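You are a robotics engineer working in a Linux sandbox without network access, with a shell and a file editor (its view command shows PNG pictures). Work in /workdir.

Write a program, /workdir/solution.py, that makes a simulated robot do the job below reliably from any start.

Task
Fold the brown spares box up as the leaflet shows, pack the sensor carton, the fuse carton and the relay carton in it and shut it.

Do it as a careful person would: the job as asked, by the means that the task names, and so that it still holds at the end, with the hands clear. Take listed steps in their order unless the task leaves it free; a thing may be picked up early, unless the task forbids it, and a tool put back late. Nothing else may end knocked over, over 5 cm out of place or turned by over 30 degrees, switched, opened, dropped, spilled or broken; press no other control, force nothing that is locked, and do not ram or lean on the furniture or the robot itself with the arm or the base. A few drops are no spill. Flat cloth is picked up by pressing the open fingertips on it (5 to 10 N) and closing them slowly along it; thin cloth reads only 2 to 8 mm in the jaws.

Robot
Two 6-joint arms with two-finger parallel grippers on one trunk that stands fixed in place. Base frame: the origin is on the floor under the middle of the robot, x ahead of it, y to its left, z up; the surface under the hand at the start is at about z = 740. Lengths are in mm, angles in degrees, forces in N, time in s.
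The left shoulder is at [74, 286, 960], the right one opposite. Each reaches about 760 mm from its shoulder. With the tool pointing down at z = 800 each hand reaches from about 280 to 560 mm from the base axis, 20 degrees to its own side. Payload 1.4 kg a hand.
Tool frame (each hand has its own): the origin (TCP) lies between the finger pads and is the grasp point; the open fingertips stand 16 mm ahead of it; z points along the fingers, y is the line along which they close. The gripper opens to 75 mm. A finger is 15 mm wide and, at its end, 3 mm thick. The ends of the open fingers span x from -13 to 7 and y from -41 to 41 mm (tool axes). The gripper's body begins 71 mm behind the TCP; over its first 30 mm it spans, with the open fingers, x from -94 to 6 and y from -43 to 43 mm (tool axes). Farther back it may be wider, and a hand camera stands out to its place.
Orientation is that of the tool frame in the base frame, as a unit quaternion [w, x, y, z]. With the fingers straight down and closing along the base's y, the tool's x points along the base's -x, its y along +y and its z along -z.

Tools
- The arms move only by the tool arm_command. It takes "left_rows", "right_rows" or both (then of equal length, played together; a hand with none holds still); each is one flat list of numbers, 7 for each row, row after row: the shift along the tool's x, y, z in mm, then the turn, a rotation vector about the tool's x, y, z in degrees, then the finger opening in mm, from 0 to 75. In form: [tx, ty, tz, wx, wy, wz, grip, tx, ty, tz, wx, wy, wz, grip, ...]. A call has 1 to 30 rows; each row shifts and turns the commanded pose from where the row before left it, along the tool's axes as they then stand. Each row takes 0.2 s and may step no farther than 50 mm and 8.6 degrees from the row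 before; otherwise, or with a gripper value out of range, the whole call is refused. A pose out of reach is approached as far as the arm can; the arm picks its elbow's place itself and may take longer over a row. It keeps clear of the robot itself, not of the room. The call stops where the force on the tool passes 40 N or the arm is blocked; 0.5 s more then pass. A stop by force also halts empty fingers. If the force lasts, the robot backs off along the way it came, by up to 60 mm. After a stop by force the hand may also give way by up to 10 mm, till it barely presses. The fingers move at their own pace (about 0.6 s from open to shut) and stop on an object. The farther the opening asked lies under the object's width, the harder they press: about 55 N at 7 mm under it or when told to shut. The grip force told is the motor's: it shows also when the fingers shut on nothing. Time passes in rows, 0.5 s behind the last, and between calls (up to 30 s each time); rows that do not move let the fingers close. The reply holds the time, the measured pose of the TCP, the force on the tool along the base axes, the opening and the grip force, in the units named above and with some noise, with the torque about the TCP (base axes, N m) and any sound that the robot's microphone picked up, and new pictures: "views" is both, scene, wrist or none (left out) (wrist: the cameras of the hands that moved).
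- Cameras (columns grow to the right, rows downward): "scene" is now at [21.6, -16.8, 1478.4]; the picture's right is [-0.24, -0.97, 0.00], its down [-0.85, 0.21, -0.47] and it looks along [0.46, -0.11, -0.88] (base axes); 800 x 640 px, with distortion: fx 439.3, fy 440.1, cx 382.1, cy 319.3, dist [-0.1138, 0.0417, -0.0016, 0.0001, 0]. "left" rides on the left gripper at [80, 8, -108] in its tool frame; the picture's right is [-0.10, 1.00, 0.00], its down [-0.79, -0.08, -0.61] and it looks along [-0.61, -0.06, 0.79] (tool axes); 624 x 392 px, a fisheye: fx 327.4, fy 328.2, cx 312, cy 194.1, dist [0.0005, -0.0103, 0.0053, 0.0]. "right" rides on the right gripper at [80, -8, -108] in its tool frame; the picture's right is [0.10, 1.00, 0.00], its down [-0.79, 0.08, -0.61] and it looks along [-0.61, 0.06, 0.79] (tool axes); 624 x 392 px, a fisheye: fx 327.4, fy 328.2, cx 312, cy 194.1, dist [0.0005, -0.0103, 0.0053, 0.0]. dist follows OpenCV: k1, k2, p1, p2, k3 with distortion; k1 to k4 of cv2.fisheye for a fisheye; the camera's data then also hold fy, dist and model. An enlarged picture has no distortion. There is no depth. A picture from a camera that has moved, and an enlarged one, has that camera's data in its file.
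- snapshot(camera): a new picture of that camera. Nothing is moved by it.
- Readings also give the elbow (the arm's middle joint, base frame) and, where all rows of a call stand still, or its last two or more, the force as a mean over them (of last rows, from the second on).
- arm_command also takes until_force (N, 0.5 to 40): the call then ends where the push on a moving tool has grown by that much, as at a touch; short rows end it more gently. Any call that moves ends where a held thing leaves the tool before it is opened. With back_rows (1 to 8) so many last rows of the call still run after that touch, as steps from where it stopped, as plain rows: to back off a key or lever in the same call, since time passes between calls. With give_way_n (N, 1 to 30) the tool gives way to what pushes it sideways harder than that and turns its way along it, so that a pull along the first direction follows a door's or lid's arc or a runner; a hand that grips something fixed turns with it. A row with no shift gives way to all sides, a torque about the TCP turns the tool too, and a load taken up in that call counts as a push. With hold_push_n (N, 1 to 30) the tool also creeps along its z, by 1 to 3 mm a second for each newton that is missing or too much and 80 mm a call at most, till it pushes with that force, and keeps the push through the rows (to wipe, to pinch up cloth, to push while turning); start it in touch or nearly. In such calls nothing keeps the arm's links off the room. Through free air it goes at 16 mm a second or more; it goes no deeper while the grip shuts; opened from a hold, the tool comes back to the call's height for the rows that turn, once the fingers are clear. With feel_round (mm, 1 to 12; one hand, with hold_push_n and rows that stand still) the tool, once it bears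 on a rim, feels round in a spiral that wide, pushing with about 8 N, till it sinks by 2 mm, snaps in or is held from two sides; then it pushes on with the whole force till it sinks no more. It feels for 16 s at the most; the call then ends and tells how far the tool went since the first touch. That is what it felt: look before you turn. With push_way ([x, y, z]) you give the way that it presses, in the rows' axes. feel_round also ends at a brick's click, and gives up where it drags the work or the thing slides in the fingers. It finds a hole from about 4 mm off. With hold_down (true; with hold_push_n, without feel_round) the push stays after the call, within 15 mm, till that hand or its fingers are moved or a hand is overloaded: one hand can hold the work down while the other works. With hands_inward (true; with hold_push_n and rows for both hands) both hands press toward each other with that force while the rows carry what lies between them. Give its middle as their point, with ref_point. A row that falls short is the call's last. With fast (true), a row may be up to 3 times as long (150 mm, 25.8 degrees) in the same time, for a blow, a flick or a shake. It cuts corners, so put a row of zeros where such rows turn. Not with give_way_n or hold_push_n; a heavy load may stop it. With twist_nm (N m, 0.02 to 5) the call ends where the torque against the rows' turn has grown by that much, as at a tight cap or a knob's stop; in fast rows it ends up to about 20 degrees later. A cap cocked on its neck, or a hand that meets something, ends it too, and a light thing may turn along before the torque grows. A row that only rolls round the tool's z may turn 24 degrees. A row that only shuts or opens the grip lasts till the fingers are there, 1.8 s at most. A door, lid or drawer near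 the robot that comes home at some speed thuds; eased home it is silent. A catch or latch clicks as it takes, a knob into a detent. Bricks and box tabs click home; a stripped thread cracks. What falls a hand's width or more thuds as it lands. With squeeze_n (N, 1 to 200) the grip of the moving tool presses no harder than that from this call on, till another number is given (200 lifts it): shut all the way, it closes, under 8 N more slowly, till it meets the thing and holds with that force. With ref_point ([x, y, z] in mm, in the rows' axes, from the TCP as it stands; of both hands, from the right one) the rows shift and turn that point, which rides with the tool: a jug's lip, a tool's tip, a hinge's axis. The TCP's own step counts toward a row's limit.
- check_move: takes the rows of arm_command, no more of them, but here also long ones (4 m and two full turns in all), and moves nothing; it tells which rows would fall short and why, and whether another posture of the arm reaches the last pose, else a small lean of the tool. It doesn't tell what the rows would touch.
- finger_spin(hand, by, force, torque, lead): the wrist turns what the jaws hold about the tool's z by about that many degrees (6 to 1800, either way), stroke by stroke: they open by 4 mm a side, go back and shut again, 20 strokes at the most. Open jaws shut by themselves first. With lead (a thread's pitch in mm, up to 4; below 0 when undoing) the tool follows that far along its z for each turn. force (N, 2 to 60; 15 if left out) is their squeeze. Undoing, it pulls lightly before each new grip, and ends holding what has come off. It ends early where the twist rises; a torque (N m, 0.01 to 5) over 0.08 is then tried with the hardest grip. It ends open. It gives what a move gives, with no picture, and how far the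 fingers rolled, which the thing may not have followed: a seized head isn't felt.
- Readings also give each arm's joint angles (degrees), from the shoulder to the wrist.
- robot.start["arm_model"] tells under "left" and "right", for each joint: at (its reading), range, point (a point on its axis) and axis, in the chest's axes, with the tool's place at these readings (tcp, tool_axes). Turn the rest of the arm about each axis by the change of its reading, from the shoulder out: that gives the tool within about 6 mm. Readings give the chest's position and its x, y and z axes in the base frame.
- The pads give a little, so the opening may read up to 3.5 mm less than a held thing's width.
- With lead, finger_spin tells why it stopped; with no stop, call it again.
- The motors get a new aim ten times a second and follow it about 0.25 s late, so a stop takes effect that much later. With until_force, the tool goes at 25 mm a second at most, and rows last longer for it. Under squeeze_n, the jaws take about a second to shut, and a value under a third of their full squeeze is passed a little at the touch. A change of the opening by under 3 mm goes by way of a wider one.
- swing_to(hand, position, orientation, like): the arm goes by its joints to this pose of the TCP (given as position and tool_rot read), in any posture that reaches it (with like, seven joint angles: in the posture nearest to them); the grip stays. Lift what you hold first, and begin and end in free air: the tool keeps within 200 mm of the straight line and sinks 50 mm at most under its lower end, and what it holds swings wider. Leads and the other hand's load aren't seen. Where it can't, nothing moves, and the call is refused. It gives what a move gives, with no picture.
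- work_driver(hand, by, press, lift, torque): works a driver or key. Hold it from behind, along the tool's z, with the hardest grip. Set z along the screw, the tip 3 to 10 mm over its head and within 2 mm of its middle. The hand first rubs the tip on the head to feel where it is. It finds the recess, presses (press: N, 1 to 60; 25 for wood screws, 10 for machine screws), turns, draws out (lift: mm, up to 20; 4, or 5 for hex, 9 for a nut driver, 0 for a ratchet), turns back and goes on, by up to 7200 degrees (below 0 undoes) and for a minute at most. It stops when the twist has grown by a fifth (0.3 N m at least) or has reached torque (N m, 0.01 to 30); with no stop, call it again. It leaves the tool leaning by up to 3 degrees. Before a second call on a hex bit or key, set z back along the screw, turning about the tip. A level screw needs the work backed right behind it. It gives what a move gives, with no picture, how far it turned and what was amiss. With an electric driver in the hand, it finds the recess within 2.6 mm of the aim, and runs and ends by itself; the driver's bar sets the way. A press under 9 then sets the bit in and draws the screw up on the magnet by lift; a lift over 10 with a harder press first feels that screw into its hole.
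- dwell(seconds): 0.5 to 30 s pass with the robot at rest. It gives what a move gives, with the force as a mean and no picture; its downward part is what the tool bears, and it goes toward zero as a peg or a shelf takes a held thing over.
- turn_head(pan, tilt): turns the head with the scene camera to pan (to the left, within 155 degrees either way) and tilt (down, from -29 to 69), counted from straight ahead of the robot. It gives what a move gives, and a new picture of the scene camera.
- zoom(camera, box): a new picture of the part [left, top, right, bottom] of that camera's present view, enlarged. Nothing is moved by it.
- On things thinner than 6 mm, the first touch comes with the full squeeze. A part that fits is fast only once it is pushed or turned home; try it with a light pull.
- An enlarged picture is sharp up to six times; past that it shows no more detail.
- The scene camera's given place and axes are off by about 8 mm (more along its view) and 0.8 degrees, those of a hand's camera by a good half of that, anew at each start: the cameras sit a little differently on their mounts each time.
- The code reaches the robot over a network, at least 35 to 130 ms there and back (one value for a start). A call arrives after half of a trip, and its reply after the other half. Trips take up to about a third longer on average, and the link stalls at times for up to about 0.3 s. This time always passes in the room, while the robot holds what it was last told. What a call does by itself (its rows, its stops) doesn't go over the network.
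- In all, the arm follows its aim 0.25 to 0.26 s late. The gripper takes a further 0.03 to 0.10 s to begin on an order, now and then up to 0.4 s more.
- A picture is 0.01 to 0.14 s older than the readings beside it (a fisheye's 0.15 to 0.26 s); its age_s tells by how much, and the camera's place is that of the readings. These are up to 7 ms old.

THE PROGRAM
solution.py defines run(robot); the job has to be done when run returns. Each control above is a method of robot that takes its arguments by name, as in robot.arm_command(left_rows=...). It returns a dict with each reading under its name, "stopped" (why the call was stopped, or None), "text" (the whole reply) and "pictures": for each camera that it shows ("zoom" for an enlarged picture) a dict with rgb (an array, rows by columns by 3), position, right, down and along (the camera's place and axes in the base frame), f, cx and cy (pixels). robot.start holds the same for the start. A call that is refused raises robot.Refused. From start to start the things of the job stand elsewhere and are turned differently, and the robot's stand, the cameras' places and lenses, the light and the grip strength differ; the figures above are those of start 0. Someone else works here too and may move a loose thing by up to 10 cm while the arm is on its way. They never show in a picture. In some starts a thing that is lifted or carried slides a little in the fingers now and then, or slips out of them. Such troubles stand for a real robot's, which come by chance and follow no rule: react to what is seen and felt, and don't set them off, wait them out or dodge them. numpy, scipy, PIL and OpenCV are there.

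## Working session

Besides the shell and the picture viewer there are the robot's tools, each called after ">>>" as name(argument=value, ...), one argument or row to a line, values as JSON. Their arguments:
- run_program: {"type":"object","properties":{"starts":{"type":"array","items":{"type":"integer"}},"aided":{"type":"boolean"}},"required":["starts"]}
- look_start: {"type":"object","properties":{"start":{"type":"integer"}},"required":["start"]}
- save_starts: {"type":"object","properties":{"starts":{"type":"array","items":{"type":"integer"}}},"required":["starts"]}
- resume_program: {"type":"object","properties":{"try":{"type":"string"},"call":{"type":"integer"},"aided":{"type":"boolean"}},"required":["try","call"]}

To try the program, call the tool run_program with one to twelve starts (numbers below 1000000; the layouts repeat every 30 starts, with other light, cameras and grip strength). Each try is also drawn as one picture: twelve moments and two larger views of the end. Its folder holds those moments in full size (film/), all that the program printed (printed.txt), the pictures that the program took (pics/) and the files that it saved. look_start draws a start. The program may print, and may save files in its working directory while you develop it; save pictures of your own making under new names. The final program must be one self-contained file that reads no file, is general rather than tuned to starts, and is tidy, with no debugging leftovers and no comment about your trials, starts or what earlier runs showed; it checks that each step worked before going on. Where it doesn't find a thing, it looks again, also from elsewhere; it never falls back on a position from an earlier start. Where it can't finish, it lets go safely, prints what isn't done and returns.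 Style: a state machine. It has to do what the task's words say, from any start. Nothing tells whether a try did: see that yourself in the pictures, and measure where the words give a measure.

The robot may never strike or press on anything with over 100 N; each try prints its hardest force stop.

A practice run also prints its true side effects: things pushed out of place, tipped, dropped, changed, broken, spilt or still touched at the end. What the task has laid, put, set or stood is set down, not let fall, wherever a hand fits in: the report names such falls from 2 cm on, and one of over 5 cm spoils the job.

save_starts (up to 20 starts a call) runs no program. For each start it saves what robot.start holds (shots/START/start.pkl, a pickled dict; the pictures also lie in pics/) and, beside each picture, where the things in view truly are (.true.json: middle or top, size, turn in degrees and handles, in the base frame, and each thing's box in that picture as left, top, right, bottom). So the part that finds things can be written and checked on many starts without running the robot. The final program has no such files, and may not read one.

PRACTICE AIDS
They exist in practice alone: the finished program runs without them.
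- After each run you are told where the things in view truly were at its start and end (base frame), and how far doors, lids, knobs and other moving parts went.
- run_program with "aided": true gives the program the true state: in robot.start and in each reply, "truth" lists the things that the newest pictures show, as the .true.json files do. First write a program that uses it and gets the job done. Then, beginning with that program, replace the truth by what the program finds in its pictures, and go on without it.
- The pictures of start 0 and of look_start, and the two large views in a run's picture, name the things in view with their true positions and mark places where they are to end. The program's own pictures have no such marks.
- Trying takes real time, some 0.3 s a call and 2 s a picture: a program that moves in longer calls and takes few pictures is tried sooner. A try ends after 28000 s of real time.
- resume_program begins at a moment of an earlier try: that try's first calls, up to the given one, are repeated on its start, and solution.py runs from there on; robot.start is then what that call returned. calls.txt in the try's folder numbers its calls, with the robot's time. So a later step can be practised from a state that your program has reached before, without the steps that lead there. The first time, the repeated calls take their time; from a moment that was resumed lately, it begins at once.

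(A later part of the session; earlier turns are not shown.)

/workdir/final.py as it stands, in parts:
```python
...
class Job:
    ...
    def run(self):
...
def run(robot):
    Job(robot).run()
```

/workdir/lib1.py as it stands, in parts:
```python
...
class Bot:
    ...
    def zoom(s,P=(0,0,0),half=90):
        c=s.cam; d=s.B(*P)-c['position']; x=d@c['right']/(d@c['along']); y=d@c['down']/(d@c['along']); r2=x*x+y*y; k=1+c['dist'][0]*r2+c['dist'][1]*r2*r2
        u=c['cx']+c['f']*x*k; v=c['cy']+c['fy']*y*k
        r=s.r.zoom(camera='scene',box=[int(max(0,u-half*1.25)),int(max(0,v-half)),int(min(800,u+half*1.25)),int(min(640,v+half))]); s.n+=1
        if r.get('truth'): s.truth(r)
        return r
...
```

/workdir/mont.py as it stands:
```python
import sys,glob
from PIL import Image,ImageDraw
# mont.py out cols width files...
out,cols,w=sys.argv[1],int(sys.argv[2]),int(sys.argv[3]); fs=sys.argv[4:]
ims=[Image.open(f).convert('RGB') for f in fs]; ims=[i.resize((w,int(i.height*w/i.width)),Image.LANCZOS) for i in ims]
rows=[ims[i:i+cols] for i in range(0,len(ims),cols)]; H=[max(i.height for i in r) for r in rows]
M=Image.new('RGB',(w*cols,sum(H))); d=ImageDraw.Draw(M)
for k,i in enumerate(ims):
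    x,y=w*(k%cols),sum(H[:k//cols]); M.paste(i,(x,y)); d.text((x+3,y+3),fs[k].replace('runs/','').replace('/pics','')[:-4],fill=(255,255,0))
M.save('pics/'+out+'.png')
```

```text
truly, at the start (base frame, mm): brown spares box middle [475.0, 15.0, 741.0], turned -121.0 degrees; sensor carton middle [606.0, 254.0, 752.0], turned 37.0 degrees; brown spares box inside top [477.0, 14.0, 743.0], turned -121.0 degrees; fuse carton middle [461.0, -290.0, 750.0], turned 14.0 degrees; relay carton middle [567.0, -298.0, 753.0], turned -83.0 degrees; brown spares box right side middle [413.0, -89.0, 741.0], turned to 0.0 degrees (shut 90.0, open 0.0); brown spares box inner wall middle [360.0, 84.0, 741.0], turned to 0.0 degrees (shut 90.0, open 0.0); brown spares box right front ear middle [335.0, -41.0, 741.0], turned to 0.0 degrees (shut 90.0, open 0.0); brown spares box wall top middle [378.0, 73.0, 741.0], turned to -0.0 degrees (shut 90.0, open 0.0); brown spares box right back ear middle [491.0, -135.0, 741.0], turned to 0.0 degrees (shut 90.0, open 0.0); brown spares box front wall middle [398.0, 61.0, 741.0], turned to -0.0 degrees (shut 90.0, open 0.0); brown spares box left front ear middle [459.0, 165.0, 741.0], turned to 0.0 degrees (shut 90.0, open 0.0); brown spares box right lid wing middle [572.0, -172.0, 741.0], turned to 0.0 degrees (shut 90.0, open 0.0); brown spares box left side middle [538.0, 118.0, 741.0], turned to 0.0 degrees (shut 90.0, open 0.0); brown spares box back wall middle [553.0, -32.0, 741.0], turned to -0.0 degrees (shut 90.0, open 0.0); brown spares box lid middle [627.0, -76.0, 741.0], turned to 0.0 degrees (shut 90.0, open 0.0)
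truly, at the end (base frame, mm): brown spares box middle [388.0, -7.0, 741.0], turned -176.0 degrees; sensor carton middle [444.0, -6.0, 755.0], turned 3.0 degrees; brown spares box inside top [388.0, -9.0, 743.0], turned -176.0 degrees; relay carton middle [329.0, -14.0, 756.0], turned -177.0 degrees; brown spares box wall top middle [384.0, 62.0, 780.0], turned to 86.1 degrees (shut 90.0, open 0.0); brown spares box front wall middle [383.0, 65.0, 761.0], turned to 89.2 degrees (shut 90.0, open 0.0); brown spares box back wall middle [393.0, -79.0, 761.0], turned to 86.7 degrees (shut 90.0, open 0.0); brown spares box inner wall middle [384.0, 58.0, 761.0], turned to 92.8 degrees (shut 90.0, open 0.0); brown spares box lid flap middle [384.0, 53.0, 765.0], turned to 85.9 degrees (shut 90.0, open 0.0); brown spares box right back ear middle [313.0, -81.0, 761.0], turned to 89.2 degrees (shut 90.0, open 0.0); brown spares box right front ear middle [305.0, 56.0, 761.0], turned to 89.5 degrees (shut 90.0, open 0.0); brown spares box left front ear middle [462.0, 67.0, 761.0], turned to 89.5 degrees (shut 90.0, open 0.0); brown spares box lid middle [389.0, -14.0, 779.0], turned to 93.3 degrees (shut 90.0, open 0.0); brown spares box left back ear middle [473.0, -70.0, 761.0], turned to 89.2 degrees (shut 90.0, open 0.0); brown spares box right lid wing middle [294.0, -18.0, 766.0], turned to 98.9 degrees (shut 90.0, open 0.0); brown spares box right side middle [287.0, -14.0, 761.0], turned to 88.9 degrees (shut 90.0, open 0.0)
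truly, parts that move: brown spares box right side turns from 90 (shut) to 0 (open) degrees: 0 at the start, -0.1 to 159.2 on the way, 88.9 at the end; brown spares box inner wall turns from 90 (shut) to 0 (open) degrees: 0 at the start, 0 to 109.3 on the way, 92.8 at the end; brown spares box right front ear turns from 90 (shut) to 0 (open) degrees: 0 at the start, -74.4 to 155.9 on the way, 89.5 at the end; brown spares box wall top turns from 90 (shut) to 0 (open) degrees: -0 at the start, -0 to 98.1 on the way, 86.1 at the end; brown spares box right back ear turns from 90 (shut) to 0 (open) degrees: 0 at the start, -74.4 to 157.6 on the way, 89.2 at the end; brown spares box front wall turns from 90 (shut) to 0 (open) degrees: -0 at the start, -0.1 to 90.9 on the way, 89.2 at the end; brown spares box left front ear turns from 90 (shut) to 0 (open) degrees: 0 at the start, -73.9 to 157.3 on the way, 89.5 at the end; brown spares box right lid wing turns from 90 (shut) to 0 (open) degrees: 0 at the start, 0 to 172 on the way, 98.9 at the end
The box is folded, packed and shut.

start 257: the program ran to its end; ended at 709 s after 227 calls; force stops 0; side effects: none; picture: runs/154_start257/film.png
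truly, at the start (base frame, mm): brown spares box middle [494.0, 83.0, 741.0], turned -149.0 degrees; sensor carton middle [460.0, 322.0, 752.0], turned -95.0 degrees; brown spares box inside top [495.0, 81.0, 743.0], turned -149.0 degrees; fuse carton middle [363.0, -401.0, 750.0], turned 89.0 degrees; relay carton middle [370.0, -315.0, 753.0], turned -111.0 degrees; brown spares box right back ear middle [438.0, -57.0, 741.0], turned to 0.0 degrees (shut 90.0, open 0.0); brown spares box right front ear middle [343.0, 98.0, 741.0], turned to 0.0 degrees (shut 90.0, open 0.0); brown spares box right side middle [391.0, 20.0, 741.0], turned to 0.0 degrees (shut 90.0, open 0.0); brown spares box right lid wing middle [492.0, -128.0, 741.0], turned to 0.0 degrees (shut 90.0, open 0.0); brown spares box inner wall middle [423.0, 198.0, 741.0], turned to 0.0 degrees (shut 90.0, open 0.0); brown spares box wall top middle [435.0, 179.0, 741.0], turned to -0.0 degrees (shut 90.0, open 0.0); brown spares box front wall middle [446.0, 160.0, 741.0], turned to -0.0 degrees (shut 90.0, open 0.0); brown spares box back wall middle [541.0, 5.0, 741.0], turned to -0.0 degrees (shut 90.0, open 0.0); brown spares box lid middle [586.0, -68.0, 741.0], turned to 0.0 degrees (shut 90.0, open 0.0); brown spares box left front ear middle [549.0, 224.0, 741.0], turned to 0.0 degrees (shut 90.0, open 0.0); brown spares box lid flap middle [628.0, -137.0, 741.0], turned to 0.0 degrees (shut 90.0, open 0.0)
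truly, at the end (base frame, mm): brown spares box middle [387.0, -13.0, 741.0], turned -174.0 degrees; sensor carton middle [445.0, -5.0, 755.0], turned -174.0 degrees; brown spares box inside top [387.0, -14.0, 743.0], turned -174.0 degrees; brown spares box wall top middle [380.0, 56.0, 780.0], turned to 86.4 degrees (shut 90.0, open 0.0); brown spares box front wall middle [380.0, 59.0, 761.0], turned to 89.2 degrees (shut 90.0, open 0.0); brown spares box back wall middle [394.0, -85.0, 761.0], turned to 86.7 degrees (shut 90.0, open 0.0); brown spares box inner wall middle [380.0, 52.0, 761.0], turned to 92.6 degrees (shut 90.0, open 0.0); brown spares box lid flap middle [381.0, 47.0, 763.0], turned to 85.4 degrees (shut 90.0, open 0.0); brown spares box right back ear middle [315.0, -88.0, 760.0], turned to 89.3 degrees (shut 90.0, open 0.0); brown spares box right front ear middle [303.0, 48.0, 760.0], turned to 89.5 degrees (shut 90.0, open 0.0); brown spares box left back ear middle [473.0, -73.0, 761.0], turned to 89.2 degrees (shut 90.0, open 0.0); brown spares box lid middle [387.0, -20.0, 779.0], turned to 93.8 degrees (shut 90.0, open 0.0); brown spares box right lid wing middle [293.0, -27.0, 765.0], turned to 97.9 degrees (shut 90.0, open 0.0); brown spares box right side middle [286.0, -22.0, 761.0], turned to 91.3 degrees (shut 90.0, open 0.0); brown spares box left lid wing middle [482.0, -8.0, 765.0], turned to 96.8 degrees (shut 90.0, open 0.0); brown spares box left side middle [488.0, -3.0, 761.0], turned to 89.0 degrees (shut 90.0, open 0.0)
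truly, parts that move: brown spares box right back ear turns from 90 (shut) to 0 (open) degrees: 0 at the start, -74.4 to 157.3 on the way, 89.3 at the end; brown spares box right front ear turns from 90 (shut) to 0 (open) degrees: 0 at the start, -74.4 to 156.7 on the way, 89.5 at the end; brown spares box right side turns from 90 (shut) to 0 (open) degrees: 0 at the start, -0.1 to 159.2 on the way, 91.3 at the end; brown spares box right lid wing turns from 90 (shut) to 0 (open) degrees: 0 at the start, 0 to 171.1 on the way, 97.9 at the end; brown spares box inner wall turns from 90 (shut) to 0 (open) degrees: 0 at the start, 0 to 108.8 on the way, 92.6 at the end; brown spares box wall top turns from 90 (shut) to 0 (open) degrees: -0 at the start, -0 to 98 on the way, 86.4 at the end; brown spares box front wall turns from 90 (shut) to 0 (open) degrees: -0 at the start, -0.1 to 90.9 on the way, 89.2 at the end; brown spares box back wall turns from 90 (shut) to 0 (open) degrees: -0 at the start, -0.8 to 90.7 on the way, 86.7 at the end
Trouble while packing the cartons: the relay carton is not under the hand
The box is folded, packed and shut.

start 258: the program ran to its end; ended at 733 s after 233 calls; force stops 0; side effects: none; picture: runs/154_start258/film.png
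truly, at the start (base frame, mm): brown spares box middle [342.0, 58.0, 741.0], turned -103.0 degrees; sensor carton middle [393.0, 324.0, 752.0], turned -164.0 degrees; brown spares box inside top [344.0, 58.0, 743.0], turned -103.0 degrees; fuse carton middle [347.0, -202.0, 750.0], turned 0.0 degrees; relay carton middle [465.0, -166.0, 753.0], turned -155.0 degrees; brown spares box right back ear middle [403.0, -79.0, 741.0], turned to 0.0 degrees (shut 90.0, open 0.0); brown spares box right side middle [316.0, -60.0, 741.0], turned to 0.0 degrees (shut 90.0, open 0.0); brown spares box right lid wing middle [492.0, -89.0, 741.0], turned to 0.0 degrees (shut 90.0, open 0.0); brown spares box front wall middle [253.0, 78.0, 741.0], turned to -0.0 degrees (shut 90.0, open 0.0); brown spares box left front ear middle [279.0, 196.0, 741.0], turned to 0.0 degrees (shut 90.0, open 0.0); brown spares box left side middle [368.0, 176.0, 741.0], turned to 0.0 degrees (shut 90.0, open 0.0); brown spares box wall top middle [232.0, 83.0, 741.0], turned to -0.0 degrees (shut 90.0, open 0.0); brown spares box right front ear middle [226.0, -39.0, 741.0], turned to 0.0 degrees (shut 90.0, open 0.0); brown spares box inner wall middle [210.0, 88.0, 741.0], turned to 0.0 degrees (shut 90.0, open 0.0); brown spares box back wall middle [431.0, 38.0, 741.0], turned to -0.0 degrees (shut 90.0, open 0.0); brown spares box left back ear middle [456.0, 156.0, 741.0], turned to 0.0 degrees (shut 90.0, open 0.0)
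truly, at the end (base frame, mm): brown spares box middle [385.0, -14.0, 741.0], turned -175.0 degrees; sensor carton middle [443.0, -11.0, 755.0], turned -175.0 degrees; brown spares box inside top [386.0, -15.0, 743.0], turned -175.0 degrees; relay carton middle [325.0, -17.0, 756.0], turned -176.0 degrees; brown spares box wall top middle [380.0, 55.0, 780.0], turned to 86.7 degrees (shut 90.0, open 0.0); brown spares box front wall middle [379.0, 58.0, 761.0], turned to 89.2 degrees (shut 90.0, open 0.0); brown spares box back wall middle [392.0, -86.0, 761.0], turned to 86.8 degrees (shut 90.0, open 0.0); brown spares box inner wall middle [380.0, 51.0, 761.0], turned to 92.2 degrees (shut 90.0, open 0.0); brown spares box lid flap middle [380.0, 46.0, 763.0], turned to 85.2 degrees (shut 90.0, open 0.0); brown spares box right back ear middle [312.0, -89.0, 760.0], turned to 89.3 degrees (shut 90.0, open 0.0); brown spares box left front ear middle [458.0, 61.0, 761.0], turned to 89.5 degrees (shut 90.0, open 0.0); brown spares box lid middle [386.0, -21.0, 778.0], turned to 94.1 degrees (shut 90.0, open 0.0); brown spares box left back ear middle [471.0, -75.0, 761.0], turned to 89.3 degrees (shut 90.0, open 0.0); brown spares box right lid wing middle [291.0, -27.0, 764.0], turned to 98.6 degrees (shut 90.0, open 0.0); brown spares box right side middle [285.0, -23.0, 761.0], turned to 90.8 degrees (shut 90.0, open 0.0); brown spares box left lid wing middle [480.0, -10.0, 764.0], turned to 98.5 degrees (shut 90.0, open 0.0)
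truly, parts that move: brown spares box right back ear turns from 90 (shut) to 0 (open) degrees: 0 at the start, -72.1 to 157.1 on the way, 89.3 at the end; brown spares box right side turns from 90 (shut) to 0 (open) degrees: 0 at the start, -0.1 to 158.6 on the way, 90.8 at the end; brown spares box right lid wing turns from 90 (shut) to 0 (open) degrees: 0 at the start, 0 to 172 on the way, 98.6 at the end; brown spares box front wall turns from 90 (shut) to 0 (open) degrees: -0 at the start, -0.1 to 90.9 on the way, 89.2 at the end; brown spares box left front ear turns from 90 (shut) to 0 (open) degrees: 0 at the start, -76.4 to 153.3 on the way, 89.5 at the end; brown spares box left side turns from 90 (shut) to 0 (open) degrees: 0 at the start, -0.1 to 159.8 on the way, 89.1 at the end; brown spares box wall top turns from 90 (shut) to 0 (open) degrees: -0 at the start, -0 to 98.1 on the way, 86.7 at the end; brown spares box right front ear turns from 90 (shut) to 0 (open) degrees: 0 at the start, -72.2 to 156.8 on the way, 89.5 at the end
The box is folded, packed and shut.

start 259: the program ran to its end; ended at 777 s after 252 calls; force stops 0; side effects: none; picture: runs/154_start259/film.png
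truly, at the start (base frame, mm): brown spares box middle [454.0, 45.0, 741.0], turned -31.0 degrees; sensor carton middle [431.0, 356.0, 752.0], turned 45.0 degrees; brown spares box inside top [455.0, 47.0, 743.0], turned -31.0 degrees; fuse carton middle [653.0, -144.0, 750.0], turned -12.0 degrees; relay carton middle [626.0, -285.0, 753.0], turned 134.0 degrees; brown spares box inner wall middle [385.0, -71.0, 741.0], turned to 0.0 degrees (shut 90.0, open 0.0); brown spares box wall top middle [396.0, -52.0, 741.0], turned to -0.0 degrees (shut 90.0, open 0.0); brown spares box front wall middle [408.0, -33.0, 741.0], turned to -0.0 degrees (shut 90.0, open 0.0); brown spares box left front ear middle [304.0, 28.0, 741.0], turned to 0.0 degrees (shut 90.0, open 0.0); brown spares box left side middle [350.0, 107.0, 741.0], turned to 0.0 degrees (shut 90.0, open 0.0); brown spares box left back ear middle [397.0, 184.0, 741.0], turned to 0.0 degrees (shut 90.0, open 0.0); brown spares box right front ear middle [511.0, -95.0, 741.0], turned to 0.0 degrees (shut 90.0, open 0.0); brown spares box left lid wing middle [450.0, 256.0, 741.0], turned to 0.0 degrees (shut 90.0, open 0.0); brown spares box back wall middle [501.0, 123.0, 741.0], turned to -0.0 degrees (shut 90.0, open 0.0); brown spares box right side middle [558.0, -16.0, 741.0], turned to 0.0 degrees (shut 90.0, open 0.0); brown spares box lid middle [544.0, 197.0, 741.0], turned to 0.0 degrees (shut 90.0, open 0.0)
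truly, at the end (base frame, mm): brown spares box middle [377.0, -6.0, 741.0], turned -177.0 degrees; sensor carton middle [434.0, -6.0, 755.0], turned 1.0 degrees; brown spares box inside top [377.0, -8.0, 743.0], turned -177.0 degrees; fuse carton middle [375.0, -9.0, 753.0], turned -178.0 degrees; relay carton middle [317.0, -16.0, 756.0], turned 2.0 degrees; brown spares box wall top middle [373.0, 63.0, 780.0], turned to 85.0 degrees (shut 90.0, open 0.0); brown spares box front wall middle [373.0, 66.0, 761.0], turned to 89.2 degrees (shut 90.0, open 0.0); brown spares box inner wall middle [373.0, 59.0, 762.0], turned to 93.8 degrees (shut 90.0, open 0.0); brown spares box back wall middle [381.0, -78.0, 761.0], turned to 86.8 degrees (shut 90.0, open 0.0); brown spares box lid flap middle [374.0, 54.0, 761.0], turned to 84.7 degrees (shut 90.0, open 0.0); brown spares box right back ear middle [301.0, -79.0, 761.0], turned to 89.3 degrees (shut 90.0, open 0.0); brown spares box right front ear middle [295.0, 58.0, 761.0], turned to 89.5 degrees (shut 90.0, open 0.0); brown spares box lid middle [377.0, -13.0, 778.0], turned to 94.6 degrees (shut 90.0, open 0.0); brown spares box right lid wing middle [282.0, -16.0, 764.0], turned to 97.8 degrees (shut 90.0, open 0.0); brown spares box right side middle [275.0, -12.0, 761.0], turned to 89.3 degrees (shut 90.0, open 0.0); brown spares box left lid wing middle [472.0, -5.0, 764.0], turned to 98.6 degrees (shut 90.0, open 0.0)
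truly, parts that move: brown spares box inner wall turns from 90 (shut) to 0 (open) degrees: 0 at the start, 0 to 108.4 on the way, 93.8 at the end; brown spares box wall top turns from 90 (shut) to 0 (open) degrees: -0 at the start, -0 to 97.9 on the way, 85 at the end; brown spares box front wall turns from 90 (shut) to 0 (open) degrees: -0 at the start, -0 to 90.8 on the way, 89.2 at the end; brown spares box left front ear turns from 90 (shut) to 0 (open) degrees: 0 at the start, -75.2 to 157.8 on the way, 89.5 at the end; brown spares box left side turns from 90 (shut) to 0 (open) degrees: 0 at the start, -0.1 to 159.5 on the way, 90.5 at the end; brown spares box left back ear turns from 90 (shut) to 0 (open) degrees: 0 at the start, -75.1 to 156.6 on the way, 89.3 at the end; brown spares box right front ear turns from 90 (shut) to 0 (open) degrees: 0 at the start, -75.3 to 153.1 on the way, 89.5 at the end; brown spares box left lid wing turns from 90 (shut) to 0 (open) degrees: 0 at the start, 0 to 172 on the way, 98.6 at the end
Trouble while making room for the work: stopped in row 3 (right hand): the held thing left the tool; the commanded pose is now the measured one
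The box is folded, packed and shut.
```

```bash
cd /workdir && python - <<'E'
import glob,subprocess
fs=[]
for d in sorted(glob.glob('runs/154_start*')):
    z=sorted(glob.glob(d+'/pics/*zoom.png'))
    if len(z)>4: fs+= [z[-4],z[-1]]
print(len(fs))
subprocess.run(['python','mont.py','a','6','300']+fs)
E
```

```text
24
```

View /workdir/pics/a.png

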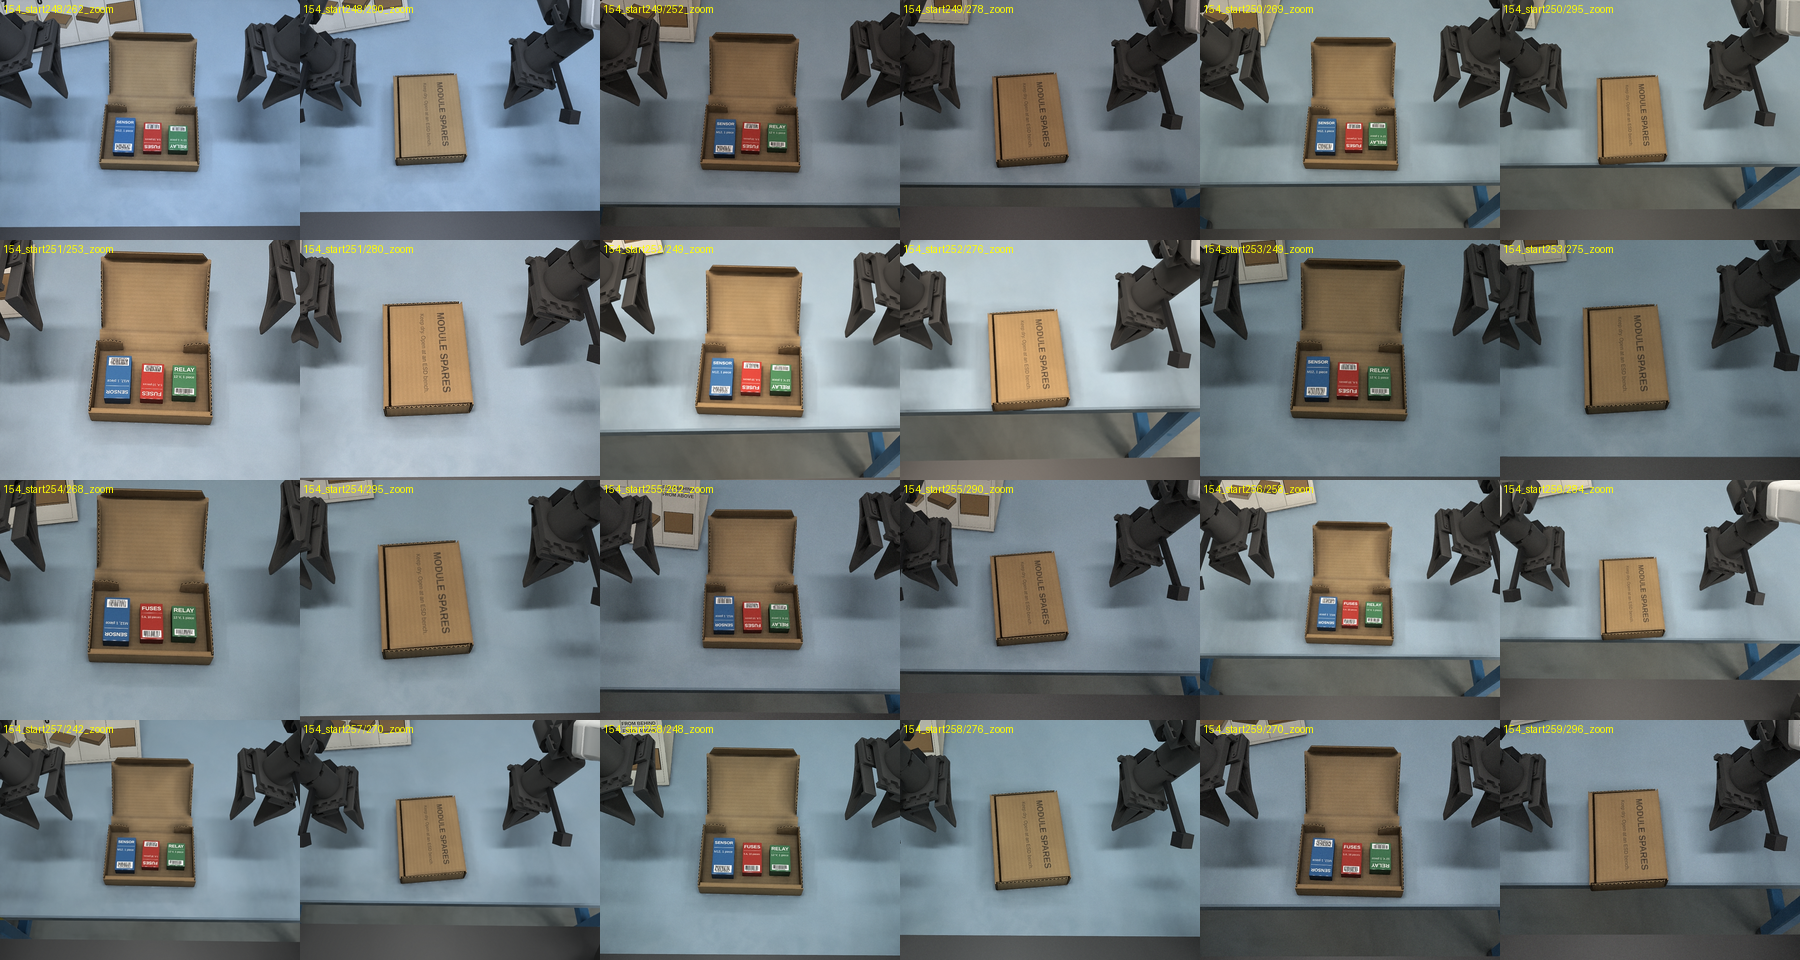

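```bash
cd /workdir && cmp solution.py runs/154_start259/solution.py && cmp solution.py bak153/solution.py && echo same && ls -d runs/15[3-9]_* | sed 's/runs\///' | tr '\n' ' '; echo; python - <<'E'
import ast,re,collections
s=open('solution.py').read()
t=ast.parse(s)
words=collections.Counter(re.findall(r'[A-Za-z_]\w*',s))
names=set()
for n in ast.walk(t):
    if isinstance(n,(ast.FunctionDef,ast.ClassDef)): names.add(n.name)
    elif isinstance(n,ast.Name) and isinstance(n.ctx,ast.Store): names.add(n.id)
    elif isinstance(n,ast.alias): names.add((n.asname or n.name).split('.')[0])
print('used once:',sorted(n for n in names if words[n]==1))
E
grep -n "#" solution.py | cut -c1-150; sed -n 1,25p solution.py
```

```text
same
153_start236 153_start237 153_start238 153_start239 153_start240 153_start241 153_start242 153_start243 153_start244 153_start245 153_start246 153_start247 154_start248 154_start249 154_start250 154_start251 154_start252 154_start253 154_start254 154_start255 154_start256 154_start257 154_start258 154_start259 
used once: ['crease_back', 'crease_front', 'crease_sides', 'fold_flap', 'fold_wings', 'lock_front', 'raise_back', 'raise_sides']
19:# ---------------------------------------------------------------- geometry
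83:# ------------------------------------------------------ the box and cartons
125:# The right half of the flat blank's outline, as clockwise runs of cut edge.
137:# Width, length and height of each carton.
191:# -------------------------------------------------------------------- arms
202:# The hand's outermost corners, from the fingertips.
207:# A way point: the middle of the fingertips, the tool's axes, the opening, and
208:# the force that the fingertips are to exert there.
211:# A hand sways for a while after a move, and its camera with it.
525:# ------------------------------------------------------------------ vision
531:# Expected size of the errors in each camera's given place and in the arms' readings.
628:        # Where card meets table, unmix the two, so that shaded card keeps its true extent.
874:# --------------------------------------------------------------- the scene
1064:# -------------------------------------------------------- moving the cartons
1180:# ------------------------------------------------------------ folding moves
1181:# Each is written for the right hand leading, in the box frame unless it says otherwise.
1625:# Keys of on_lid: the jaws close on the lid and the edge of a flap that has sprung back too far to be tucked.
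1662:# -------------------------------------------------------- the state machine
"""Fold the spares box, pack the three cartons in it and shut it.

A state machine works through the leaflet. Each state tests its goal on a
model of the box that is fitted to the head camera's picture, acts if the goal
is not met, and is tested again. Lengths are in mm, angles in degrees, forces
in N. The box frame lies on the table under the middle of the box's floor,
with x to the right and y toward the lid.
"""
import re
from collections import Counter, namedtuple
from enum import Enum

import cv2
import numpy as np
from scipy.ndimage import binary_fill_holes, uniform_filter1d
from scipy.optimize import least_squares


# ---------------------------------------------------------------- geometry

X, Y, Z = np.eye(3)
RIGHT, LEFT = 1, -1
BACK, FRONT = 1, -1
SIDES = (RIGHT, LEFT)
TABLE = 740.0
```

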